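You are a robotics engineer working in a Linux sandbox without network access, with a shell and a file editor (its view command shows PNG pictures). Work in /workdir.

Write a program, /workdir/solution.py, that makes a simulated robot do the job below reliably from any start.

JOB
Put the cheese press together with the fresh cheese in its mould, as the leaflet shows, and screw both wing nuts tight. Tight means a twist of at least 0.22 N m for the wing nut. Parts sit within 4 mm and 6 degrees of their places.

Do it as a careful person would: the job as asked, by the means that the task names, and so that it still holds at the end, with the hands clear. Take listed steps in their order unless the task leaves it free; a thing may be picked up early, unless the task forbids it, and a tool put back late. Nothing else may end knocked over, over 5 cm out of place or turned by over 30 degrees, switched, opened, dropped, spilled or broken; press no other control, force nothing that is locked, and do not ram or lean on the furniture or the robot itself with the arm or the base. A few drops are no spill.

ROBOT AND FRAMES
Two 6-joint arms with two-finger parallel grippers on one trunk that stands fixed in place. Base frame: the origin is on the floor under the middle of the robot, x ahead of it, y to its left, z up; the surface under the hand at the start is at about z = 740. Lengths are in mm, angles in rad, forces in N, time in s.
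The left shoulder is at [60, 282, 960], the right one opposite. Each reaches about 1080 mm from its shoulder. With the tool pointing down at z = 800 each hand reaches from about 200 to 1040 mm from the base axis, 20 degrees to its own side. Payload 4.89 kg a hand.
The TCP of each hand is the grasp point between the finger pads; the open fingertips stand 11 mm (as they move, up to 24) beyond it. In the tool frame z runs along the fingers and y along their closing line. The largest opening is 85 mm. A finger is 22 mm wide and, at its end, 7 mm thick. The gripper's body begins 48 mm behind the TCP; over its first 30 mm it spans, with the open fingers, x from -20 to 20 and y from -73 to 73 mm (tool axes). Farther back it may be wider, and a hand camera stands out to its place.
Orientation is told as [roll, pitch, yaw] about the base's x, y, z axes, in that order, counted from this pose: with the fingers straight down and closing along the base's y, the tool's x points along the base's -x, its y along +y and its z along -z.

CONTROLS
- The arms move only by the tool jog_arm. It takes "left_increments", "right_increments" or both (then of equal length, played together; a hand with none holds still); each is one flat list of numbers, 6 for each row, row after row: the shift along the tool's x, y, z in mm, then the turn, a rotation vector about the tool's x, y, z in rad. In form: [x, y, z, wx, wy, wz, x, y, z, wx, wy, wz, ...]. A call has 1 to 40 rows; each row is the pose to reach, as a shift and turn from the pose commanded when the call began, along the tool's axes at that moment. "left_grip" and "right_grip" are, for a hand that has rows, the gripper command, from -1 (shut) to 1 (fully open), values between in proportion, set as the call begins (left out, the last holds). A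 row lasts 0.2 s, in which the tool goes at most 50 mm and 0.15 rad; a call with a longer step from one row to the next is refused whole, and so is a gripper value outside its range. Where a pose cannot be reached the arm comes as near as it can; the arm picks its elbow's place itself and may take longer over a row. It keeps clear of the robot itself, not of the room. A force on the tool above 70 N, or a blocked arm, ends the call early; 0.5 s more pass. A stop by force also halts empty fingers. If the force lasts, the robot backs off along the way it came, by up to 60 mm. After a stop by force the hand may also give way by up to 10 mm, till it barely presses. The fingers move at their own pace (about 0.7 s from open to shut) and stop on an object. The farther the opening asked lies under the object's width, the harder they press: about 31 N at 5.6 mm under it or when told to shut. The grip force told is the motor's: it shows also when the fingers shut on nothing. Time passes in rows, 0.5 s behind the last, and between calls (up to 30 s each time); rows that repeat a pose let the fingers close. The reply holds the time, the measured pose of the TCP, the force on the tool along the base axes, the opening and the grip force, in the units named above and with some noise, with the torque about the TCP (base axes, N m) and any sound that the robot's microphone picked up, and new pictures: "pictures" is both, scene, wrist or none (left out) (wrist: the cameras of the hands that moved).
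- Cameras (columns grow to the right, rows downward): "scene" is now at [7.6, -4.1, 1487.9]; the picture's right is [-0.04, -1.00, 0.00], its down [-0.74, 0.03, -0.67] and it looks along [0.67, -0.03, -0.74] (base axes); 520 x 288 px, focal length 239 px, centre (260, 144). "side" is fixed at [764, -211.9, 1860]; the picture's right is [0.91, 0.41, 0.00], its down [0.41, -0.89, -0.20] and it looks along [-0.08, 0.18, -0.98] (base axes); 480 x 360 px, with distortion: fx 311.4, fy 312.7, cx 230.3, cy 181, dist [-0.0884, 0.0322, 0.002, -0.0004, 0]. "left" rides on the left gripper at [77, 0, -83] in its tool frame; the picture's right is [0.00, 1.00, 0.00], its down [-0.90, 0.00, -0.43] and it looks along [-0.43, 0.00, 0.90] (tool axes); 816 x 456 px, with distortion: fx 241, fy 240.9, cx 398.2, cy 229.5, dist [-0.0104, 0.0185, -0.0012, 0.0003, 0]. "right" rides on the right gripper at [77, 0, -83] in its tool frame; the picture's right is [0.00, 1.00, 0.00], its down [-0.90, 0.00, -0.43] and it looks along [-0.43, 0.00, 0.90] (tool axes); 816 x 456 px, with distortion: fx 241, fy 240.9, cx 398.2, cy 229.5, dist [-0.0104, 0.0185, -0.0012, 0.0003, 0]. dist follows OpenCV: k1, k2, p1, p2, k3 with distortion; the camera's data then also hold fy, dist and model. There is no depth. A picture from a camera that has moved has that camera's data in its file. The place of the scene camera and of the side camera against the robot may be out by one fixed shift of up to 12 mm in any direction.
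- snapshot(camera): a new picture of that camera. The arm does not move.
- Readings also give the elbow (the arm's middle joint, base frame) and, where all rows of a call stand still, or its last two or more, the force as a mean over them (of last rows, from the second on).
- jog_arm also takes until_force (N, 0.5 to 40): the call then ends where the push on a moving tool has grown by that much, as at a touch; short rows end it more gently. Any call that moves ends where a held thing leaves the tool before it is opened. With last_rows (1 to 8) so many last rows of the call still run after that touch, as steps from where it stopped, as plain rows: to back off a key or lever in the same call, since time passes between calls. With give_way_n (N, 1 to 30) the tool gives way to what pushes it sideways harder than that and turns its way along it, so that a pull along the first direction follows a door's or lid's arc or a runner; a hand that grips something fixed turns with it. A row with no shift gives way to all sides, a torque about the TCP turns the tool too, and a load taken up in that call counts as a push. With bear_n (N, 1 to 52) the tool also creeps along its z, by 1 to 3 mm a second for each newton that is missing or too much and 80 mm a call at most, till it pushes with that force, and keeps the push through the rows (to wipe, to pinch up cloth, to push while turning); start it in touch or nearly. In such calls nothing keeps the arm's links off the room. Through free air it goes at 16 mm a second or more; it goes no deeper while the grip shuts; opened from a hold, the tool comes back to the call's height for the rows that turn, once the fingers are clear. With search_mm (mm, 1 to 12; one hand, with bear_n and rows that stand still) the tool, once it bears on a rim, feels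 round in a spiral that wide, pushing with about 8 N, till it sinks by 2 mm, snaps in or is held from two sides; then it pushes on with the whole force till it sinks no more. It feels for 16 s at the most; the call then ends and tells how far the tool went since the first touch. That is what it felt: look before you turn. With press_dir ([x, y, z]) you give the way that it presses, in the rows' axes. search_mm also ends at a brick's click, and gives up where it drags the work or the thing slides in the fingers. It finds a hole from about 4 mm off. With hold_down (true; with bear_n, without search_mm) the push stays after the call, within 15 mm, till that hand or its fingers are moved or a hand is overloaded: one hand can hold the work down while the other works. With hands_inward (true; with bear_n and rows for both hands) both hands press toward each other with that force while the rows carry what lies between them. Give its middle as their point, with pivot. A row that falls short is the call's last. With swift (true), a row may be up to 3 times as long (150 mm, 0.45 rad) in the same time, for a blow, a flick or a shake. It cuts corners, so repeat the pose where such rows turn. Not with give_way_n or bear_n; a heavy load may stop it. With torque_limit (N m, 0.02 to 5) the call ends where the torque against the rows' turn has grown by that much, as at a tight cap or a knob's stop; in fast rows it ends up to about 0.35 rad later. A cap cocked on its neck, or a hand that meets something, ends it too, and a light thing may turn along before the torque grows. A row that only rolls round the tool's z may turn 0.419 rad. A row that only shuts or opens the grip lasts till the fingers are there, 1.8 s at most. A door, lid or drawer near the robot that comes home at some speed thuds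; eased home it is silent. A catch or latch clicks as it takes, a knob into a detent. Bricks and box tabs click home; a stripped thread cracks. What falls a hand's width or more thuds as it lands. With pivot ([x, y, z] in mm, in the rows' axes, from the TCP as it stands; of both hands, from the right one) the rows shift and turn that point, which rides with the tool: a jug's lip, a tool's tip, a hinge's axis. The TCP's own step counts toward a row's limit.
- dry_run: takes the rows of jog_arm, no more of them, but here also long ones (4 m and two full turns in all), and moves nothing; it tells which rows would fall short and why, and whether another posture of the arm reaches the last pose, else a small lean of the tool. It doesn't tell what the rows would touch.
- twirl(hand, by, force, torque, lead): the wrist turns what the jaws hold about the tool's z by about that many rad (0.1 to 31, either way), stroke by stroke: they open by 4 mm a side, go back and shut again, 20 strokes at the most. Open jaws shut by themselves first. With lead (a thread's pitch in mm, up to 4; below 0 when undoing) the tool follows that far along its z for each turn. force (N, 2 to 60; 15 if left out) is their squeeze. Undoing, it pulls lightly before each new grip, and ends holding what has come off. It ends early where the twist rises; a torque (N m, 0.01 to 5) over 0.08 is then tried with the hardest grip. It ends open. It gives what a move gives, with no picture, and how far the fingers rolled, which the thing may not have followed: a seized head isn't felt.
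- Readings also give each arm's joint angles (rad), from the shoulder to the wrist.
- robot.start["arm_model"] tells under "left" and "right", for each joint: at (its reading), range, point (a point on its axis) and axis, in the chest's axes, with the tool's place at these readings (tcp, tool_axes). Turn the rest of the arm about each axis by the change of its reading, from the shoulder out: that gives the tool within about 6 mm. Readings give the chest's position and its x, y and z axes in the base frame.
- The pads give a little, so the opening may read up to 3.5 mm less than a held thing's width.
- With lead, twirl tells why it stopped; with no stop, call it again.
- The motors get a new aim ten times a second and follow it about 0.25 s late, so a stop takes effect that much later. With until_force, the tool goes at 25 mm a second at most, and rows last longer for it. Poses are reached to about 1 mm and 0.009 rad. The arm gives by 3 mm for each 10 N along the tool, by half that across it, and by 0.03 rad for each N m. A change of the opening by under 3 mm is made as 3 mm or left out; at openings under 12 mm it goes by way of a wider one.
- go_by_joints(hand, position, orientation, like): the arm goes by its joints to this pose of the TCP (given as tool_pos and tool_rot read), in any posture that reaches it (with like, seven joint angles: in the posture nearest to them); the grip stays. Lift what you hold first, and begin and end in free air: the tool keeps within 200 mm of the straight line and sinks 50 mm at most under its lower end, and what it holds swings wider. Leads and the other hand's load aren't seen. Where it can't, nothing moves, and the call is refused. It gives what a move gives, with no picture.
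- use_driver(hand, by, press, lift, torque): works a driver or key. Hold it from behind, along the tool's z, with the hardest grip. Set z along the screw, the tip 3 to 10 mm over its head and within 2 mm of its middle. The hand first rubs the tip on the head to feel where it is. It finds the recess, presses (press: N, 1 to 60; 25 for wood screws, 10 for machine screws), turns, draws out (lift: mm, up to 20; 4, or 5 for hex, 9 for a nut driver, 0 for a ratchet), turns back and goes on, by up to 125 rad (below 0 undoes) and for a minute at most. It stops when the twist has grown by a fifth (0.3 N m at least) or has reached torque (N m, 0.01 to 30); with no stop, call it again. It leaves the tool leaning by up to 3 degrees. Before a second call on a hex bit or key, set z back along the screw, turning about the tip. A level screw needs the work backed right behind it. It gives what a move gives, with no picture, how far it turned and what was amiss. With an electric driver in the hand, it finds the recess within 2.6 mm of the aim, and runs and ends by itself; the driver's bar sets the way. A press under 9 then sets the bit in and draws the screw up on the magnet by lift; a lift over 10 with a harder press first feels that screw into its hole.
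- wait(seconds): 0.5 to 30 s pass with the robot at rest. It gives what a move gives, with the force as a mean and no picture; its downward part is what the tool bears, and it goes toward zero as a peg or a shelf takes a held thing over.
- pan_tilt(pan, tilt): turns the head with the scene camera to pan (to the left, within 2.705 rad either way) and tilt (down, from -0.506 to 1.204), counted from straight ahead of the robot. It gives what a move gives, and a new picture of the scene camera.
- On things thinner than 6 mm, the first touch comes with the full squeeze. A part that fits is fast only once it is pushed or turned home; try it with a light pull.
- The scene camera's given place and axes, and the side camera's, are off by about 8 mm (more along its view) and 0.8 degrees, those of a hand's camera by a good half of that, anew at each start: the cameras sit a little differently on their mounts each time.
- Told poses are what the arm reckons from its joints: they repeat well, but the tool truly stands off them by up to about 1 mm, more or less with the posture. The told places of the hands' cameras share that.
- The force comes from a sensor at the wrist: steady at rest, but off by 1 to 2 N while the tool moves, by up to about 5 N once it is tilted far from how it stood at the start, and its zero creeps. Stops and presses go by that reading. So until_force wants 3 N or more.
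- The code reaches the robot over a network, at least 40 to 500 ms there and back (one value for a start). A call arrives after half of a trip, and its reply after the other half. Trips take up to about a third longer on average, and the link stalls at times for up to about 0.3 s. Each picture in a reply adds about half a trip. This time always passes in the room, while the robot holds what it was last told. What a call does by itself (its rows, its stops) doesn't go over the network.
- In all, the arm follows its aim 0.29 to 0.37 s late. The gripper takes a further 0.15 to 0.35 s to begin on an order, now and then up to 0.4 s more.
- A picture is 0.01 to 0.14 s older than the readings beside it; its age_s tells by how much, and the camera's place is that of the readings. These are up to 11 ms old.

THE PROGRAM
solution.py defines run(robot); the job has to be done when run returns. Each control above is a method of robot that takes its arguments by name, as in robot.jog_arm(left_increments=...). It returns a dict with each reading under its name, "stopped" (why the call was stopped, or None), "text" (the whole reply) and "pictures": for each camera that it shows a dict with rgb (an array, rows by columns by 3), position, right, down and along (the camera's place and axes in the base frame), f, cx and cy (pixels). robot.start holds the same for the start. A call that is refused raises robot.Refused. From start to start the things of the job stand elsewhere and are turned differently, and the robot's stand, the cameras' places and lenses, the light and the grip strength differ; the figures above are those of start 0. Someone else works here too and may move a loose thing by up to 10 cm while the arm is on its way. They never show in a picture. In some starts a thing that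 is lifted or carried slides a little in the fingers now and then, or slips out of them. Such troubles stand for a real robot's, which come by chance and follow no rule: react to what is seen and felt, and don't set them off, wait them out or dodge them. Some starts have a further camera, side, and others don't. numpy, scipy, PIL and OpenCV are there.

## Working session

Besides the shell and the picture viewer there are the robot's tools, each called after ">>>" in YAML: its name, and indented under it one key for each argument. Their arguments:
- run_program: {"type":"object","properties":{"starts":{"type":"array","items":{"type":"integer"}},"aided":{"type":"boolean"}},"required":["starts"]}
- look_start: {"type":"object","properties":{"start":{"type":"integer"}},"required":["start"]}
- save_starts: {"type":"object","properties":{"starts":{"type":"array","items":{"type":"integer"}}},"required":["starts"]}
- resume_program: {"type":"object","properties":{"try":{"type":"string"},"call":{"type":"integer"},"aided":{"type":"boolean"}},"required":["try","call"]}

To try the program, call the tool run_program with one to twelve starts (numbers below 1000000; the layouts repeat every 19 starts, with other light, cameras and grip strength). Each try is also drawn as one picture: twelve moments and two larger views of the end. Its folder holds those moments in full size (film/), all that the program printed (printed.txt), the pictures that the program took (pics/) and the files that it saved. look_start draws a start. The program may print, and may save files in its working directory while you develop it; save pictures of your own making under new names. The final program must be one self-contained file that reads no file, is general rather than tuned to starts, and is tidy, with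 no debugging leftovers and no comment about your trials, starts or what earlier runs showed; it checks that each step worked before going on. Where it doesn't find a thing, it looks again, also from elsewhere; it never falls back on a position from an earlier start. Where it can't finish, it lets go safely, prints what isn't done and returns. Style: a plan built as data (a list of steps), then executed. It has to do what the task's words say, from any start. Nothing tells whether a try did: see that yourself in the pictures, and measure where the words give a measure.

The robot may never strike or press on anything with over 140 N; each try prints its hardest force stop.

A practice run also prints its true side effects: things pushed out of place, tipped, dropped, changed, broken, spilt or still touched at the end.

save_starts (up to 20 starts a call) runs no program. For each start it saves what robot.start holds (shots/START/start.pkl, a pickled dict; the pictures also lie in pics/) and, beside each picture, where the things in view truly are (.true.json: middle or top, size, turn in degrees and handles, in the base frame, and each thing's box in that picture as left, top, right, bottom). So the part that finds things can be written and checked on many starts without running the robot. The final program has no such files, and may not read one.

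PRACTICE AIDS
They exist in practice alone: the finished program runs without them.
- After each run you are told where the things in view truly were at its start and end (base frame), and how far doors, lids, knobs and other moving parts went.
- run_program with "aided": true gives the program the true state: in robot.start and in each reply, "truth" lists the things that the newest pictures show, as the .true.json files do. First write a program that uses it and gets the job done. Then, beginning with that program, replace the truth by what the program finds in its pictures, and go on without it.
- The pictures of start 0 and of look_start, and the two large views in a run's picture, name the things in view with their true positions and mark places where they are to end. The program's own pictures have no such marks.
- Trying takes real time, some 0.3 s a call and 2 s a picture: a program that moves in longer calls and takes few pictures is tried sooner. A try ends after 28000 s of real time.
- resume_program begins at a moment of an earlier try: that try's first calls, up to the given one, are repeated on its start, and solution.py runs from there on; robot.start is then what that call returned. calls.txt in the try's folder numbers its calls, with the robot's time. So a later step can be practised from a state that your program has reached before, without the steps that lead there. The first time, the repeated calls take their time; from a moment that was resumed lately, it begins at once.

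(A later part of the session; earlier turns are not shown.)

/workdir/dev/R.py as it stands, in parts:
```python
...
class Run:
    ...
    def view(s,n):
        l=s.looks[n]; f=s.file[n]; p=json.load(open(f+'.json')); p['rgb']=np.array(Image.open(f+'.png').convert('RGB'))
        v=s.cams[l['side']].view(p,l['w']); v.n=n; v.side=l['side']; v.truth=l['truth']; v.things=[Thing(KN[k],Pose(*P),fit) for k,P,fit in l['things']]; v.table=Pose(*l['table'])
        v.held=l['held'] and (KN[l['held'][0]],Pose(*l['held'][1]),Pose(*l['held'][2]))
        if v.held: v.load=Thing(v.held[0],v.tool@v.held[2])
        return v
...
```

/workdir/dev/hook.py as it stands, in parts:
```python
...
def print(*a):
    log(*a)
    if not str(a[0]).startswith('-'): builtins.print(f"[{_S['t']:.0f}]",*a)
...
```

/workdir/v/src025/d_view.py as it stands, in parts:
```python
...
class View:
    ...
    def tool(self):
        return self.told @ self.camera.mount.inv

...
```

```bash
cd /workdir && sed -n 462,476p runs/027_start104/calls.txt | cut -c1-260; sed -n 238,250p runs/027_start101/calls.txt | cut -c1-200; cat dev/R.py; cat src/c_parts.py
```

```text
462 945.0 s jog_arm
463 946.9 s jog_arm
464 948.7 s jog_arm
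465 952.2 s jog_arm
466 952.5 s snapshot
467 954.2 s jog_arm
468 957.6 s jog_arm
469 959.1 s jog_arm
470 961.1 s jog_arm
471 963.2 s jog_arm
472 967.4 s jog_arm
473 967.6 s snapshot
474 969.5 s jog_arm
475 969.8 s snapshot
476 971.7 s jog_arm
238 471.1 s jog_arm
239 472.5 s jog_arm
240 475.2 s jog_arm
241 488.1 s jog_arm
242 488.3 s snapshot
243 490.4 s jog_arm
244 492.2 s jog_arm
245 495.1 s jog_arm
246 502.4 s jog_arm
247 505.1 s jog_arm
248 506.5 s jog_arm
249 508.0 s jog_arm
250 514.1 s jog_arm
from L import *
import json
from PIL import Image
KN={k.name:k for k in list(NAMES.values())+[BOARD,LEAFLET,SHAFTS,ROD_ENDS]}
class Run:
    def __init__(s,name):
        s.d=glob.glob(f'/workdir/runs/{name}')[0]; D=pickle.load(open(s.d+'/looks.pkl','rb')); s.looks={l['n']:l for l in D['looks']}; s.cams={}
        for h,(m,c,g) in D['cams'].items():
            cam=HandCamera.__new__(HandCamera); cam.mount=Pose(*m); cam.correction=Pose(*c); cam.gains=g; s.cams[h]=cam
        s.files=sorted((f[:-4] for f in glob.glob(s.d+'/pics/*.png') if not f.split('/')[-1].startswith('000_')),key=lambda f:int(f.split('/')[-1].split('_')[0])); s.file=dict(zip(s.looks,s.files)); s.nl=len(s.looks)
    def view(s,n):
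        l=s.looks[n]; f=s.file[n]; p=json.load(open(f+'.json')); p['rgb']=np.array(Image.open(f+'.png').convert('RGB'))
        v=s.cams[l['side']].view(p,l['w']); v.n=n; v.side=l['side']; v.truth=l['truth']; v.things=[Thing(KN[k],Pose(*P),fit) for k,P,fit in l['things']]; v.table=Pose(*l['table'])
        v.held=l['held'] and (KN[l['held'][0]],Pose(*l['held'][1]),Pose(*l['held'][2]))
        if v.held: v.load=Thing(v.held[0],v.tool@v.held[2])
        return v
def draw(v,things,scale=1.5,box=None):
    im=v.rgb[:,:,::-1]; x0,y0,x1,y1=box or (0,0,816,456); im=cv2.resize(im[y0:y1,x0:x1],None,fx=scale,fy=scale,interpolation=cv2.INTER_CUBIC); load=v.load
    for t in things:
        v.load=None if t is load else load
        o=Outline(t,v,[x for x in v.things if x.kind is not t.kind and x.kind is not ROD_ENDS] if t is not load else (),4)
        for p,r in zip(o.pixels,o.rim):
            q=(p-(x0,y0)+.5)*scale-.5; cv2.circle(im,(int(q[0]*8),int(q[1]*8)),8,(0,255,0) if r else (255,0,255),-1,cv2.LINE_AA,3)
    v.load=load; cv2.putText(im,str(v.n),(4,16),0,.55,(0,255,255),1); return im


# ---------------------------------------------------------------- the parts, each with its origin under its middle

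class Solid:
    """A convex prism or cone stump: the outline `low` at the bottom and `high` at the top, anticlockwise."""

    def __init__(self, low, high, smooth=False):
        self.corners = np.vstack([low, high])
        next_low, next_high = np.roll(low, -1, 0), np.roll(high, -1, 0)
        sides = unit(np.cross(next_low - low, high - low))
        top = np.tile(unit(np.cross(high[1] - high[0], high[2] - high[1])), (len(low), 1))
        self.normals = np.vstack([sides, top[:1], -top[:1]])
        self.offsets = (self.normals * np.vstack([low, high[:1], low[:1]])).sum(1)
        self.starts, self.ends = np.vstack([low, high, low]), np.vstack([next_low, next_high, high])
        self.face_a, self.face_b = np.vstack([sides] * 3), np.vstack([-top, top, np.roll(sides, 1, 0)])
        self.sharp = np.repeat([True, True, not smooth], len(low))

    def hides(self, points, eye):
        """Which of the points lie behind or inside this solid, seen from the eye."""
        depth = self.offsets - points @ self.normals.T - 0.3
        rate = (eye - points) @ self.normals.T
        cross = depth / np.where(np.abs(rate) < 1e-9, 1e-9, rate)
        return np.where(rate < 0, cross, 0).max(1, initial=0) < np.where(rate < 0, 1, cross).min(1, initial=1)


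def circle(radius, z, x=0.0):
    angles = np.linspace(0, 2 * PI, int(np.clip(12 + radius, 16, 44)), endpoint=False)
    return np.stack([x + radius * np.cos(angles), radius * np.sin(angles), z + 0 * angles], -1)


def rectangle(half_x, half_y, z):
    return np.array([(half_x, -half_y, z), (half_x, half_y, z), (-half_x, half_y, z), (-half_x, -half_y, z)], float)


def rounded_square(half, corner, z):
    return np.array([(half - corner) * math.sqrt(2) * heading(PI / 4 + k * PI / 2) + corner * heading((k + s) * PI / 2) + UP * z
                     for k in range(4) for s in (0, 1 / 3, 2 / 3, 1)])


def cylinder(radius, z0, z1, x=0.0, top_radius=None):
    low = circle(radius, z0)
    high = low * ((top_radius or radius) / radius) * (1, 1, 0) + UP * z1
    return Solid(low + (x, 0, 0), high + (x, 0, 0), smooth=True)


def slab(half_x, half_y, z0, z1):
    return Solid(rectangle(half_x, half_y, z0), rectangle(half_x, half_y, z1))


def wing(side):
    outline = np.array([(0, 8, 1), (0, 8, 14), (0, 12, 24), (0, 19.5, 24), (0, 21.5, 22), (0, 21.5, 8.3)])
    return Solid(*((outline + (x, 0, 0)) * (side, side, 1) for x in (2, -2)))


@dataclass(eq=False)
class Kind:
    name: str
    half: tuple          # half length, half width
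    height: float
    colour: tuple        # its red and blue hue (see View.hues), their spreads, its least and most light
    symmetry: float = 0  # the turn about its axis after which it looks the same; 0 for round things
    solids: list = None
    marks: list = ()     # closed outlines on its upper faces, such as holes
    blocks: list = None  # the room it takes up
    bore: float = 0      # the radius of an opening that one can look into

    def __post_init__(self):
        (a, b), h = self.half, self.height
        self.solids = self.solids or [slab(a, b, 0, h) if self.symmetry else cylinder(a, 0, h)]
        self.blocks = self.blocks or [box((-a, a), (-b, b), (0, h)) if self.symmetry else drum(a, (0, h))]
        self.middle = UP * h / 2
        self.radius = math.hypot(a, b) if self.symmetry else a
        self.extent = max(np.linalg.norm(solid.corners - self.middle, axis=1).max() for solid in self.solids)

    def hides(self, points, eye):
        hidden = np.any([solid.hides(points, eye) for solid in self.solids], 0)
        if self.bore and eye[2] > self.height:
            at_top = points + (eye - points) * (self.height - points[:, 2:]) / np.maximum(eye[2] - points[:, 2:], 1)
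            hidden &= np.maximum(np.hypot(*points.T[:2]), np.hypot(*at_top.T[:2]) + 1) > self.bore
        return hidden

    def resting(self, pitch, under=0.0):
        """Its pose when it rests pitched by so much, its middle over the origin."""
        R = turn((0, pitch, 0))
        low = min(((solid.corners - self.middle) @ R[2]).min() for solid in self.solids) if pitch else -self.height / 2
        return Pose(UP * (under - low) - R @ self.middle, R)

    def balls(self):
        """Balls (x, y, z, radius) round the part, for carrying it clear of other things."""
        (a, b), h = self.half, self.height
        r = min(a, b, h / 2, 12)
        spread = [np.linspace(-(s - r), s - r, math.ceil(2 * (s - r) / r) + 1) for s in (a, b, h / 2)]
        points = np.array(list(itertools.product(*spread)))
        if not self.symmetry:
            points[:, :2] *= np.minimum(1, (a - r + 1e-6) / (np.hypot(*points.T[:2]) + 1e-6))[:, None]
        return np.c_[points + self.middle, np.full(len(points), r * 1.2)]


DECK = 31.0  # the height of the base's top
RODS, ROD_TOP = (-85.0, 85.0), 237.0
THREAD_TOP, PITCH = 222.0, 1.25  # over the thread the rods end in a plain tip

WOOD = (0.32, -0.49, 0.13, 0.2, 4.2, 5.3)
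WHITE = (0.0, 0.0, 0.08, 0.08, 4.2, 6.0)
STEEL = (-0.01, 0.04, 0.09, 0.1, 4.0, 6.0)

BASE = Kind("press base", (110, 75), 28, WOOD, PI, blocks=[box((-110, 110), (-75, 75), (0, 39))])
SHAFTS = Kind("rods", (89, 4), ROD_TOP, STEEL, PI, solids=[cylinder(5.5, 28, 214, x) for x in RODS],
              blocks=[drum(4, (0, ROD_TOP), x) for x in RODS])
ROD_ENDS = replace(SHAFTS, name="rod ends", solids=[cylinder(4, 208, ROD_TOP - 0.5, x) for x in RODS])
TRAY = Kind("whey tray", (55.5, 55.5), 20, STEEL, PI / 2,  # its walls mirror what is round them, so only its rim counts
            solids=[Solid(*(rounded_square(54.8, 9, z) for z in (18.2, 18.8)), smooth=True)], bore=52)
STRAINER = Kind("strainer", (38.5, 38.5), 18, (0.22, -1.05, 0.16, 0.4, 4.0, 5.5),
                solids=[cylinder(38.4, 0, 17.3)], marks=[circle(34.6, 17.3)])
MOULD = Kind("mould", (34, 34), 64, (0.0, 0.0, 0.1, 0.12, 3.0, 6.0),
             solids=[cylinder(34, 0, 63.3)], marks=[circle(30.8, 63.3)], bore=30.8)
CHEESE = Kind("cheese", (28.5, 28.5), 42, (0.025, -0.09, 0.07, 0.09, 4.5, 6.0), solids=[cylinder(28, 0, 41)])
FOLLOWER = Kind("follower", (30, 30), 34, (-0.53, -0.36, 0.22, 0.24, 3.7, 5.2),
                solids=[cylinder(29.8, 0, 9.5), cylinder(8.8, 9.5, 33)], blocks=[drum(30, (0, 10)), drum(9, (0, 34))])
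PUSHER = Kind("pusher block", (20, 20), 46, (0.31, -0.16, 0.17, 0.17, 3.0, 4.4),
              solids=[cylinder(19.8, 0, 45.7)], marks=[circle(9.6, 45.7)])
BAR = Kind("bar", (105, 18), 18, WOOD, PI, solids=[slab(104.8, 17.8, 0, 17)], marks=[circle(4.7, 17.5, x) for x in RODS])
SPACER = Kind("spacer", (13, 13), 14, WHITE, solids=[cylinder(13.1, 0, 13.5)], marks=[circle(4.5, 13.5)])
SPRING = Kind("spring", (9.5, 9.5), 38, (0.01, 0.0, 0.13, 0.17, 3.6, 6.0), solids=[cylinder(9.2, 0, 36.5)], marks=[circle(6.7, 36.5)])
COLLAR = Kind("collar", (13, 13), 8, (0.22, -0.8, 0.15, 0.28, 3.8, 5.2),
              solids=[cylinder(12, 0, 7, top_radius=13.1)], marks=[circle(4.5, 7)])
NUT = Kind("wing nut", (9.5, 21.5), 24, (0.95, -0.02, 0.42, 0.22, 3.0, 4.8), PI,
           solids=[cylinder(9.3, 0, 14.5), wing(1), wing(-1)])
BOARD = Kind("board", (42.5, 42.5), 10, (0.24, -0.38, 0.13, 0.2, 4.4, 5.5), PI / 2)


@dataclass(eq=False)
class Thing:
    kind: Kind
    pose: Pose
    fitted: bool = False  # put in its place in the press

    @property
    def centre(self):
        return self.pose(self.kind.middle)

    def blocks(self):
        return [block.at(self.pose) for block in self.kind.blocks]

    def overlaps(self, other):
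        balls = self.kind.balls()
        return gaps(self.pose(balls[:, :3]), 0.3 * balls[:, 3], other.blocks()).min() < 0

    def may_hide(self, other, eye):
        a, b = self.centre - eye, other.centre - eye
        spans = sum(math.atan2(t.kind.extent, np.linalg.norm(v)) for t, v in ((self, a), (other, b)))
        return unit(a) @ unit(b) > math.cos(1.3 * spans)


def blocks_of(things):
    return [block for thing in things for block in thing.blocks()]


# ---------------------------------------------------------------- the work place, counted from the middle of the mat

TABLE_Z = 740.0
MAT_HALF, TABLE_HALF = vec(196.5, 490.5), vec(228.5, 522.5)
MAT_COLOUR, FRAME_COLOUR = vec(62, 73, 97), vec(163, 122, 71)
MAT = Kind("mat", MAT_HALF, 0, (-0.17, 0.27, 0.13, 0.13, 3.7, 4.8), PI, solids=[slab(*MAT_HALF, -0.1, 0)])
SHEET = Pose(vec(0, 0, 0), turn((0, rad(30.5), 0))) @ Pose(vec(1, 0, 154.5))
LEAFLET = Kind("leaflet", (80, 213.5), 266, (0.02, -0.03, 0.1, 0.1, 4.4, 6.0), 2 * PI,
               solids=[Solid(*(SHEET(rectangle(1, 213.5, z)) for z in (-154.5, 154.5)))],
               blocks=[Block(SHEET, vec(1, 213.5, 154.5))] + [box((0.6 * z, 200), (-214, 214), (0, z)) for z in (15, 65, 125, 220)])
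TOP = box((-229, 229), (-523, 523), (-60, 0))
ROOM = [box((238, 500), (-800, 1200), (-740, 1500)),      # back wall
        box((-1500, 500), (-800, -535), (-740, 1500)),    # side wall with the door
        drum(28, (208, 264), -330, -520),                 # door knob
        box((-600, 229), (535, 1200), (-60, 0)),          # the next table
        box((-450, 229), (590, 1200), (0, 110)),          # what lies on it
        box((-20, 229), (680, 1200), (0, 280))]           # its leaflet
UNSEEN = box((-229, 229), (-523, 523), (0, 275))          # nothing on the table stands higher


@dataclass
class World:
    """What is known of the table and the things on it."""
    table: Pose = None
    things: list = field(default_factory=list)
    surveyed: bool = False

    def blocks(self, without=(), table=True):
        blocks = [block.at(self.table) for block in ROOM + table * ([TOP] if self.surveyed else [TOP, UNSEEN])]
        return blocks + blocks_of(self.besides(*without))

    def every(self, *kinds):
        return [thing for thing in self.things if thing.kind in kinds]

    def besides(self, *things):
        return [thing for thing in self.things if thing not in things]

    def the(self, kind):
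        return self.every(kind)[0]

    def under(self, pose, kind):
        """What a part with this pose stands on or in, and the fingers may therefore come near to."""
        centre = pose(kind.middle)
        fixed = [thing for thing in self.besides(*self.every(SHAFTS, ROD_ENDS)) if thing.fitted or thing.kind is BOARD]
        return [thing for thing in fixed for block in thing.blocks()[:1] if thing.pose.p[2] < centre[2]
                and block.distance(vec(*centre[:2], block.pose.p[2])) < 0.6 * min(kind.half)]

    def place(self, thing, pose):
        """Gives the thing a new pose; the base takes along all that has been fitted to it."""
        if thing.kind is BASE:
            change = flat_pose(*pose.p, pose.yaw) @ flat_pose(*thing.pose.p, thing.pose.yaw).inv
            for part in self.things:
                part.pose = change @ part.pose if part.fitted else part.pose
        else:
            thing.pose = pose
```

```bash
cd /workdir/dev && cat > s20.py <<'E'
from R import *
r=Run('027_start104'); ims=[]
for n in (459,466,473,475):
    v=r.view(n); ims.append(cv2.resize(v.rgb[150:456,230:580,::-1],None,fx=1.4,fy=1.4,interpolation=cv2.INTER_CUBIC)); print(n,v.tool.p,[(t['centre'],t['tilt'],t['yaw']) for t in v.truth if t['name']=='wing nut'],r.looks[n]['w'])
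a=np.hstack(ims)
r=Run('027_start101'); ims=[]
for n in (242,253,255):
    v=r.view(n); ims.append(cv2.resize(v.rgb[:,:,::-1],(653,365))); print(n,v.tool.p,[(t['name'],t['centre'],t['tilt'],t['yaw']) for t in v.truth if t['name'] in('press bar','cheese press base')])
b=np.hstack(ims); w=min(a.shape[1],b.shape[1]); cv2.imwrite('../v/a.png',np.vstack([a[:,:w],b[:,:w]]))
E
python s20.py
```

```text
459 [ 683.12 -335.81  811.7 ] [([557.0, -595.0, 749.0], 90, 132.0), ([685.0, -337.0, 749.0], 90, -171.0)] 38.5
466 [ 648.49 -342.89  793.46] [([557.0, -595.0, 749.0], 90, 132.0), ([647.0, -344.0, 779.0], 89, -90.0)] 19.1
473 [ 701.95 -344.49  828.32] [([557.0, -595.0, 749.0], 90, 132.0), ([708.0, -324.0, 820.0], 90, -180.0)] 56.2
475 [ 636.65 -343.71  806.41] [([557.0, -595.0, 749.0], 90, 132.0), ([643.0, -323.0, 798.0], 90, -180.0)] 56.2
242 [699.07   2.43 940.34] [('cheese press base', [700.0, -15.0, 858.0], 0, -90.0), ('press bar', [700.0, -15.0, 921.0], 2, 90.0)]
253 [ 699.72  -90.69 1012.33] [('cheese press base', [701.0, 4.0, 858.0], 0, -90.0), ('press bar', [701.0, 5.0, 887.0], 0, 90.0)]
255 [699.49 -26.11 990.95] [('cheese press base', [701.0, 4.0, 858.0], 0, -90.0), ('press bar', [701.0, 5.0, 887.0], 0, 90.0)]
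```

View /workdir/v/a.png

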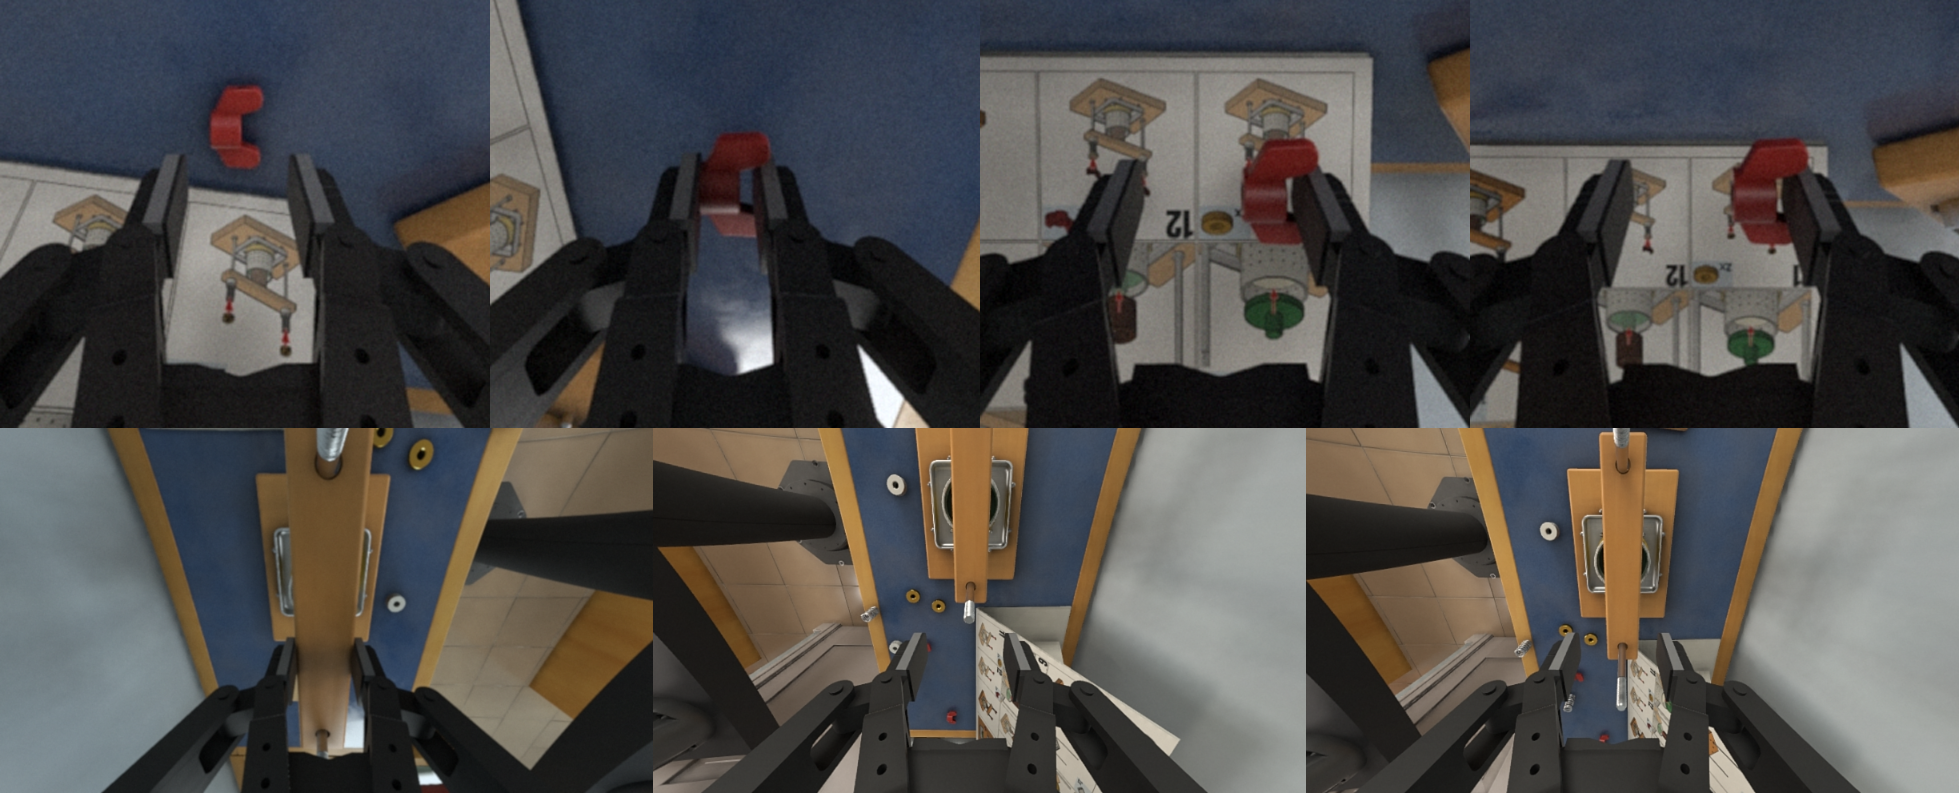

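```bash
cd /workdir && sed -n '4,10p;188,226p' runs/027_start116/log.txt | grep -v "held" | cut -c1-215; echo; grep -h "gripped wing nut.* w [12][0-9]\.[0-9] " runs/02[4-7]*/log.txt | wc -l; grep -c "gripped wing nut.* w [12][0-9]\.[0-9] " runs/02[4-7]*/log.txt | grep -v ":0"; grep -h "gripped wing nut.* w [12][0-9]\.[0-9] " runs/02[4-7]*/log.txt | cut -c1-60; cat src/b_arm.py
```

```text
[106|38]   refit press base shift [ 0.1 -0.6  0.1] q [0.87, 0.77] err [-0.5 -0.7 -0.4] tilt 0.0/0 dyaw 0.3
[106|38]   refit press base shift [-0. -0.  0.] q [0.87, 0.76] err [-0.5 -0.7 -0.3] tilt 0.0/0 dyaw 0.3
[111|41]   gripped press base left w 66.0 f 43.5 at [737.2  50.3 790.2   1.6   0. ] place [737.5  50.9 790.2   1.6   0. ] merit 3
[117|45]   refit press base shift [0.7 0.1 0. ] q [0.71] err [-0.4 -0.  -0.3] tilt 0.0/0 dyaw 0.2
[117|45] - set the whey tray between the pins of the base
[125|50]   refit whey tray shift [-1.1  0.2 -1.3] q [1.14, 1.04] err [-1.2  0.8  0. ] tilt 0.0/0 dyaw -0.3
[131|53]   gripped whey tray left w 2.8 f 39.2 at [597.  197.  773.1   0.2   0. ] place [721.7 -68.5 803.7   0.    0. ] merit 2
[854|432]   lower short 0.5 F [0.2 0.8 1.3] off [0.1 0.  0.5] stop
[868|440]   refit wing nut shift [-0.4 -0.3  0.4] q [0.63, 0.41] err [-0.1  1.  -0.2] tilt 0.0/0 dyaw -0.7
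[873|443]   gripped wing nut right w 43.1 f 37.8 at [ 668.9 -324.   768.7    1.8    0. ] place [804.5  -8.8 991.7   1.8   0. ] merit -2
[888|451]   refit press base shift [ 0.3 -0.8  0.5] q [0.97, 0.95, 0.89] err [-0.4  0.3  1.3] tilt 0.0/0 dyaw 0.2
[888|451]   refit rod ends shift [-0.3  0.4 -0.6] q [0.77, 0.83, 0.85] err [-0.5  0.5 -0.1] tilt 0.0/0 dyaw 0.2
[894|454]   lower short 11.4 F [-0.3  0.   2. ] off [-0.  -0.4 11.4] stop
[906|455]    > jog_arm {'bear_n': 5, 'search_mm': 3.5} pos [812.5 -11.4 990.6] F [-3.2  1.6  5.5] T [-0.07, -0.14, 0.03] w 43.1  the right tool went since the first touch: [7.7, -1.7, -0.1]
[907|456]   lower short -2.1 F [-3.1  2.2  6.3] off [-0.1  0.  -2.1] 
[912|457]    > jog_arm {'bear_n': 4} pos [813.  -12.2 990.1] F [0.  1.  3.7] T [-0.12, 0.0, 0.05] w 43.1  
[1013|496] - screw a wing nut down a rod
[1024|501]   refit wing nut shift [0.1 0.3 0.6] q [0.72, 0.8] err [-0.1  1.5  0.3] tilt 88.9/90 dyaw 16.1
[1030|504]   gripped wing nut right w 43.1 f 41.1 at [ 594.5 -505.6  765.2    0.8    0.7] place [ 594.1 -403.9  764.8   -0.     0.7] merit -22
[1042|510]   lower short 1.3 F [0.2 0.2 1.3] off [0.  0.6 1.3] stop
[1053|517]   refit wing nut shift [ 0.4 -2.7  0.3] q [0.71, 0.58] err [ 0.2  0.7 -0.4] tilt 90.3/90 dyaw -1.4
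[1058|520]   gripped wing nut right w 43.1 f 37.1 at [ 576.1 -405.2  765.6   -0.    -0.7] place [ 600.5 -392.6  764.4    0.8    0.9] merit -18
[1073|526]   lower short 0.8 F [ 0.9 -0.1  1.1] off [0.  0.4 0.8] stop
[1082|533]   refit wing nut shift [-1.2  0.4  0.2] q [0.56, 0.57] err [-0.9  0.9 -0.3] tilt 0.0/0 dyaw 0.9
[1088|536]   gripped wing nut right w 43.1 f 36.2 at [ 588.1 -403.1  768.6    0.5    0. ] place [634.6 -15.8 992.2   0.8   0. ] merit -0
[1104|544]   refit press base shift [ 8.9 -8.5  0.2] q [0.89, 1.0, 0.89] err [-0.5  1.7  1.4] tilt 0.0/0 dyaw -0.0
[1104|544]   refit rod ends shift [ 0.1 -1.2  0.8] q [0.55, 0.88, 0.63] err [-0.5  0.8  0.8] tilt 0.0/0 dyaw -0.0
[1112|547]   lower short -2.0 F [-0.9 -1.8  1. ] off [-0.  -0.9 -2. ] stop
[1116|548]    > jog_arm {'bear_n': 4} pos [644.2 -33.6 989.8] F [-1.  -2.4  5.2] T [-0.32, -0.01, 0.03] w 43.1  
[1220|587] - tighten both wing nuts
[1237|593]   refit press base shift [-0.1 -0.8 -1.4] q [0.92, 0.96] err [ 0.5 -0.1 -0. ] tilt 0.0/0 dyaw -0.1
[1237|593]   refit wing nut shift [ 1.3  1.2 -0.5] q [0.32, 0.55] err [ 1.3  1.  -0.1] tilt 0.0/0 dyaw -0.3
[1243|596]   gripped wing nut left w 43.1 f 38.7 at [645.3 -32.  984.8  -2.4   0. ] place [644.1 -32.5 986.7   0.8   0. ] merit 0
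[1244|597]    > wait {'seconds': 0.5} pos [ 362.3 -430.7 1130.7] F [-0.1  0.9  0.7] T [-0.09, -0.02, 0.01] w 52.7  
[1377|621]    > jog_arm {'torque_limit': 0.26} pos [642.4 -31.2 983.5] F [-4.3  1.2  0.7] T [-0.13, -0.12, 0.08] w 43.1 stopped in row 4 (left hand): the torque grew by the amount asked; the commanded pose is now th
[1381|623]   trouble: neither hand can turn the wing nut
[1391|631]   refit press base shift [-0.4  1.1 -0.6] q [0.95, 0.96] err [ 0.1  0.1 -0.6] tilt 0.0/0 dyaw -0.1
[1391|631]   refit wing nut shift [-0.6 -0.3 -0.3] q [0.37, 0.47] err [ 1.2  0.3 -0.9] tilt 0.0/0 dyaw -2.1

9
runs/024_start63/log.txt:1
runs/025_start71/log.txt:2
runs/025_start82/log.txt:2
runs/027_start102/log.txt:1
runs/027_start104/log.txt:1
runs/027_start105/log.txt:2
[1492|637]   gripped wing nut right w 13.9 f 39.9 at [ 653.3
[700|372]   gripped wing nut right w 22.1 f 25.6 at [ 607.  
[914|463]   gripped wing nut right w 14.0 f 24.8 at [ 515.9 
[1060|501]   gripped wing nut right w 14.0 f 25.1 at [ 654.1
[1088|516]   gripped wing nut right w 14.0 f 25.8 at [ 572.4
[972|520]   gripped wing nut right w 14.1 f 43.8 at [ 626.7 
[945|462]   gripped wing nut right w 19.1 f 27.1 at [ 684.1 
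[770|435]   gripped wing nut right w 14.1 f 24.0 at [ 525.7 
[978|526]   gripped wing nut right w 14.1 f 22.7 at [ 610.5 


# ---------------------------------------------------------------- the arm's build

SHOULDER = vec(60, -420, 960)  # of the right arm; the left one is its mirror image
UPPER_ARM, FOREARM, WRIST_LINK, SIDESTEP, WRIST_TO_TCP = 425.0, 392.0, 100.0, 134.0, 242.0
JOINT_RANGE = np.array([(-2.9, 2.9), (-1.6, 1.9), (0.3, 2.8), (-1.1, 4.7), (0.45, 2.7), (-2.98, 2.98)])
PALM = 48.0
FULL_OPENING = 85.0


def fingertip(opening):
    """How far the fingertips stand beyond the TCP; their linkage swings them out as they close."""
    return 11 + 0.94 * (math.sqrt(57.15 ** 2 - (opening / 2 - 5) ** 2) - 43.1)


def hand_balls(opening):
    """Balls (x, y, z, radius) that fill the gripper, its camera and the last joint, in the tool frame."""
    tip, pad = fingertip(opening), opening / 2
    finger = []
    for back in (3.5, 9, 15, 22, 29, 36):
        r = 3.3 + back / 12
        finger += [(x * (11 - r), pad + r, tip - back, r) for x in (-1, 0, 1)]
    knuckle, joint = vec(pad + 8, tip - 45), vec(pad + 23, tip - 51)
    for x in (-11, 11):
        finger += [(x, *(knuckle + s * (vec(13, -77) - knuckle)), 9) for s in (0, 0.3, 0.6)]
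    finger += [(x, *joint, 9) for x in (-5, 5)]
    finger += [(0, *(joint + s * (vec(58, -84 + (85 - opening) / 4) - joint)), 14) for s in (0.5, 1)]
    finger += [(0, 18, -68, 20), (0, 40, -80, 18), (-40, 8, -101, 24)]
    middle = [(0, 0, -68, 20), (0, 0, -95, 40), (0, 0, -125, 40), (52, 0, -105, 20), (80, 0, -100, 23)]
    middle += [(0, 0, z, 44) for z in (-160, -200, -240, -268)]
    return np.vstack([finger, np.array(finger) * (1, -1, 1, 1), middle])


def arm_posture(side, stances):
    """For each stance: the six joint angles, and balls (centres, radii) that fill the arm up to the wrist."""
    flip = -1.0 if side == "left" else 1.0
    mirror = vec(1, flip, 1)
    R = tool_axes(stances[:, 3] * flip, stances[:, 4])
    x, z = R[:, :, 0], R[:, :, 2]
    wrist = stances[:, :3] * mirror - WRIST_TO_TCP * z - SHOULDER
    q1 = np.arctan2(wrist[:, 1], wrist[:, 0]) - np.arcsin(SIDESTEP / np.hypot(*wrist.T[:2]).clip(SIDESTEP))
    out = np.stack([np.cos(q1), np.sin(q1), 0 * q1], -1)
    across = np.cross(UP, out)
    link = unit(np.cross(z, across))
    fore_end = wrist - WRIST_LINK * link - SIDESTEP * across
    ahead, high = (fore_end * out).sum(1), fore_end[:, 2]
    q4 = np.arccos(((ahead ** 2 + high ** 2 - UPPER_ARM ** 2 - FOREARM ** 2) / (2 * UPPER_ARM * FOREARM)).clip(-1, 1))
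    q2 = np.arctan2(ahead, high) - np.arctan2(FOREARM * np.sin(q4), UPPER_ARM + FOREARM * np.cos(q4))
    q5 = q2 + q4 + np.arctan2(link[:, 2], (link * out).sum(1))
    q6 = np.arccos((z * across).sum(1).clip(-1, 1))
    q7 = np.arctan2((x * np.cross(link, z)).sum(1), -(x * link).sum(1))
    elbow = UPPER_ARM * (out * np.sin(q2)[:, None] + UP * np.cos(q2)[:, None])
    balls = [(wrist - d * link, 44) for d in (50, 95, 128)]
    balls += [(fore_end + d * across, 46) for d in (-22, 20, 60, 100)]
    balls += [(elbow + s * (fore_end - elbow) + 7 * across, 44) for s in np.linspace(0.1, 0.9, 9)]
    balls += [(elbow + d * across, 64) for d in (0, 70, 145)]
    balls += [(s * elbow + 138 * across, 58) for s in (0.25, 0.45, 0.65, 0.85)]
    centres = (np.stack([c for c, _ in balls], 1) + SHOULDER) * mirror
    return np.stack([q1, q2, q4, q5, q6, q7], -1), centres, np.array([r for _, r in balls], float)


def within_reach(joints):
    return ((joints > JOINT_RANGE[:, 0]) & (joints < JOINT_RANGE[:, 1])).all(-1)


def wound(side, q):
    """The same stance, with its yaw counted so that the last joint gets there within its range."""
    joints = arm_posture(side, q[None])[0][0]
    near = (joints[0] - joints[5]) * (-1 if side == "left" else 1)
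    return vec(*q[:3], near + wrap(q[3] - near), q[4])
```

```bash
cd /workdir && for f in runs/02[4-7]*/log.txt; do grep -B1 -A2 "search_mm" $f | grep -v "^--" | sed "s/> jog_arm {'bear_n': 5, 'search_mm': 3.5}/SEARCH/; s/the right tool went since the first touch//; s/the left tool went since the first touch//; s/T \[[^]]*\]//" | grep "SEARCH\|lower" | cut -c1-130 | sed "s|^|${f:5:12} |"; done | head -70; echo; cat runs/02[4-7]*/log.txt | grep -c "lower short"
```

```text
024_start57/ [120|48]   lower short 3.6 F [-0.2 -0.5  0. ] off [0.3 0.1 3.6] stop
024_start57/ [123|49]    SEARCH pos [601.1  29.8 804.2] F [ 0.  -0.1  1.3]  w 2.8 stopped in row 2 (right hand): it sank and bears again, or is
024_start57/ [124|50]   lower short -2.0 F [0.  0.3 0. ] off [-0.1  0.  -2. ] stop
024_start57/ [482|244]   lower short 97.1 F [-0.1  0.4  0.7] off [-0.2  0.4 97.1] stop
024_start57/ [495|245]    SEARCH pos [655.    9.5 920.8] F [-0.3 -0.3 -1.1]  w 36.0  
024_start57/ [498|246]   lower short 0.6 F [-0.4 -0.1 -0.6] off [-0.1  0.1  0.6] stop
024_start57/ [546|271]   lower short 44.3 F [-0.9 -0.6  0.4] off [ 0.6 -0.5 44.3] stop
024_start57/ [559|272]    SEARCH pos [652.2 -58.3 938.6] F [-0.7 -4.   2.3]  w 25.2  
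024_start57/ [559|272]   lower short -4.2 F [-0.7 -4.   2.3] off [ 0.   0.  -4.2] 
024_start57/ [607|298]   lower short 61.9 F [-1.2  0.2  0.1] off [-0.3 -1.1 61.9] stop
024_start57/ [616|299]    SEARCH pos [649.2 113.8 928.9] F [-1.7  0.3  1. ]  w 25.6  : [-0.6, -0.5, -77.7]
024_start57/ [616|299]   lower short -16.0 F [-1.7  0.3  1. ] off [  0.   0. -16.] 
024_start57/ [811|397]   lower short 26.9 F [-2.3 -1.   1.1] off [-0.2 -0.8 26.9] stop
024_start57/ [816|398]    SEARCH pos [649.3 114.4 971.2] F [-1.6 -0.3  2.1]  w 25.2 stopped in row 2 (right hand): it sank and bears again, or 
024_start57/ [816|398]   lower short -4.9 F [-1.6 -0.3  2.1] off [ 0.   0.  -4.9] stop
024_start57/ [1211|569]   lower short 14.1 F [-0.4 -1.5  0.6] off [-0.2 -0.6 14.1] stop
024_start57/ [1228|570]    SEARCH pos [656.5 120.3 991.2] F [4.  1.6 5.1]  w 43.3  : [-2.8, 8.9, -0.1]
024_start57/ [1230|571]   lower short 0.4 F [-0.5 -1.7  1. ] off [ 0.  -0.2  0.4] stop
024_start58/ [724|349]   lower short 33.6 F [-0.8 -0.6  0.7] off [ 0.3  0.7 33.6] stop
024_start58/ [733|350]    SEARCH pos [ 568.8 -110.4  968.8] F [-0.6 -0.7  1.1]  w 25.3 stopped in row 2 (right hand): it sank and bears again, 
024_start58/ [734|351]   lower short 1.3 F [-0.2 -0.4  1. ] off [0.1 0.1 1.3] stop
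024_start58/ [818|394]   lower short 34.6 F [-0.3 -0.1  0.7] off [ 0.1  0.3 34.6] stop
024_start58/ [827|395]    SEARCH pos [560.5  60.1 968.7] F [-0.1 -0.1  1.4]  w 25.3 stopped in row 2 (right hand): it sank and bears again, or 
024_start58/ [829|396]   lower short 1.1 F [-0.3  0.4  1.8] off [ 0.3 -0.5  1.1] stop
024_start58/ [1060|514]   lower short 13.6 F [ 0.2  0.1 -0.9] off [ 0.5 -0.6 13.6] stop
024_start58/ [1072|515]    SEARCH pos [ 566.7 -119.9  990.5] F [5.2 5.6 1.7]  w 43.2  : [-1.4, -9.7, 0.1]
024_start58/ [1074|516]   lower short 0.5 F [ 4.2  3.  -1.1] off [ 0.6 -0.4  0.5] stop
024_start60/ [467|234]   lower short 31.5 F [ 0.2  0.9 -0.4] off [ 0.3  0.1 31.5] stop
024_start60/ [477|235]    SEARCH pos [659.4 -53.3 928.8] F [-0.4  0.9 -0.5]  w 25.2 stopped in row 2 (right hand): it sank and bears again, or 
024_start60/ [477|235]   lower short -14.9 F [-0.4  0.9 -0.5] off [  0.    0.  -14.9] stop
024_start60/ [521|259]   lower short 37.9 F [-1.7  0.   1.4] off [-0.6  0.2 37.9] stop
024_start60/ [530|260]    SEARCH pos [634.3 120.4 923.3] F [-1.6  0.1  2.5]  w 26.0 stopped in row 2 (right hand): it sank and bears again, or 
024_start60/ [530|260]   lower short -22.0 F [-1.6  0.1  2.5] off [  0.   0. -22.] stop
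024_start60/ [874|437]   lower short 13.5 F [-1.2  1.1  0.3] off [-0.4 -0.  13.5] stop
024_start60/ [878|438]    SEARCH pos [659.4 -53.7 991. ] F [-0.3  0.6  1.3]  w 43.2 stopped in row 2 (right hand): it sank and bears again, or 
024_start60/ [880|439]   lower short 0.2 F [-0.3  0.3  1.2] off [0.  0.  0.2] stop
024_start60/ [1043|513]   lower short 13.9 F [-0.7  1.6 -0.2] off [-0.2  0.1 13.9] stop
024_start60/ [1048|514]    SEARCH pos [639.1 114.7 990.7] F [-0.9  0.7  0.7]  w 43.2 stopped in row 2 (right hand): it sank and bears again, or
024_start60/ [1049|515]   lower short 0.2 F [-0.7  0.7  1.3] off [0.  0.  0.2] stop
024_start61/ [122|48]   lower short 3.6 F [ 1.   0.5 -1.4] off [0.8 0.3 3.6] stop
024_start61/ [129|49]    SEARCH pos [693.2   4.5 806.6] F [-0.2  0.3  0.5]  w 2.9 stopped in row 2 (right hand): it sank and bears again, or is
024_start61/ [130|50]   lower short -1.5 F [ 0.3 -0.6  2.9] off [ 0.1 -0.3 -1.5] 
024_start61/ [218|97]   lower short 4.0 F [0.4 0.  0. ] off [ 0.1 -0.3  4. ] stop
024_start61/ [235|98]    SEARCH pos [731.   42.8 856.8] F [-0.3  0.8  4.2]  w 67.5  : [2.0, -0.3, -0.4]
024_start61/ [237|99]   lower short 3.5 F [0.4 0.1 0.4] off [0.1 0.  3.5] stop
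024_start63/ [1132|501]   lower short 35.6 F [-0.4  1.3  1.1] off [ 0.7  0.2 35.6] stop
024_start63/ [1140|502]    SEARCH pos [ 701.1 -102.1  969.2] F [-0.3  1.1  1.7]  w 25.2 stopped in row 2 (right hand): it sank and bears again,
024_start63/ [1142|503]   lower short 1.2 F [0.  1.4 1.8] off [-0.1  0.   1.2] stop
024_start63/ [1199|528]   lower short 29.1 F [-0.8 -0.3  0.8] off [-0.1 -0.9 29.1] stop
024_start63/ [1205|529]    SEARCH pos [700.5  70.1 967.9] F [-0.2  0.2  2.4]  w 25.9 stopped in row 2 (left hand): it sank and bears again, or 
024_start63/ [1205|529]   lower short -3.7 F [-0.2  0.2  2.4] off [ 0.   0.  -3.7] stop
024_start63/ [1347|587]   lower short 14.2 F [-1.   1.1  0.8] off [ 0.3  0.3 14.2] stop
024_start63/ [1350|588]    SEARCH pos [ 701.1 -101.9  990.7] F [-0.6  1.   1.3]  w 43.2 stopped in row 2 (right hand): it sank and bears again,
024_start63/ [1353|589]   lower short 1.0 F [-0.3  0.9  1.1] off [0. 0. 1.] stop
024_start63/ [1588|678]   lower short 13.8 F [-1.   2.1  1.2] off [ 0.   0.4 13.8] stop
024_start63/ [1594|679]    SEARCH pos [699.3  67.7 988.2] F [-1.   1.3  1.5]  w 43.2 stopped in row 2 (right hand): it sank and bears again, or
024_start63/ [1596|680]   lower short 0.0 F [-0.7  0.8  1.1] off [-0.1  0.   0. ] stop
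025_start65/ [620|305]   lower short 95.1 F [-0.3  0.3 -1.7] off [-0.5  0.6 95.1] stop
025_start65/ [630|306]    SEARCH pos [736.9 -19.8 925.7] F [-0.3  0.2 -1.1]  w 36.0  : [-0.7, -0.7, -75.7]
025_start65/ [633|307]   lower short -2.0 F [0.8 0.4 0.5] off [ 0.4  0.3 -2. ] 
025_start65/ [676|331]   lower short 60.0 F [-0.8  0.2 -0.8] off [-0.6  0.2 60. ] stop
025_start65/ [686|332]    SEARCH pos [ 745.3 -120.6  930.7] F [-0.4 -0.2  0.1]  w 25.6  : [-0.7, 0.0, -74.6]
025_start65/ [686|332]   lower short -14.4 F [-0.4 -0.2  0.1] off [  0.    0.  -14.4] 
025_start65/ [1047|515]   lower short 11.6 F [-0.6 -0.2  0.2] off [-0.2 -0.1 11.6] stop
025_start65/ [1052|516]    SEARCH pos [ 745.6 -121.4  991. ] F [-0.4  0.4 -0.1]  w 43.2 stopped in row 2 (right hand): it sank and bears again,
025_start65/ [1053|517]   lower short -1.9 F [0.5 0.5 1.6] off [ 0.   0.  -1.9] 
025_start65/ [1267|605]   lower short 11.7 F [-0.9  0.5 -0.5] off [-0.2  0.1 11.7] stop
025_start65/ [1278|606]    SEARCH pos [731.5  52.5 991.2] F [ 0.4  2.5 -1.1]  w 43.2 stopped in row 2 (right hand): it sank and bears again, or
025_start65/ [1280|607]   lower short -1.6 F [ 0.1  0.9 -0.8] off [ 0.   0.  -1.6] stop
025_start71/ [387|207]   lower short 37.2 F [ 1.5  0.5 -1.9] off [ 0.3  0.1 37.2] stop

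432
```

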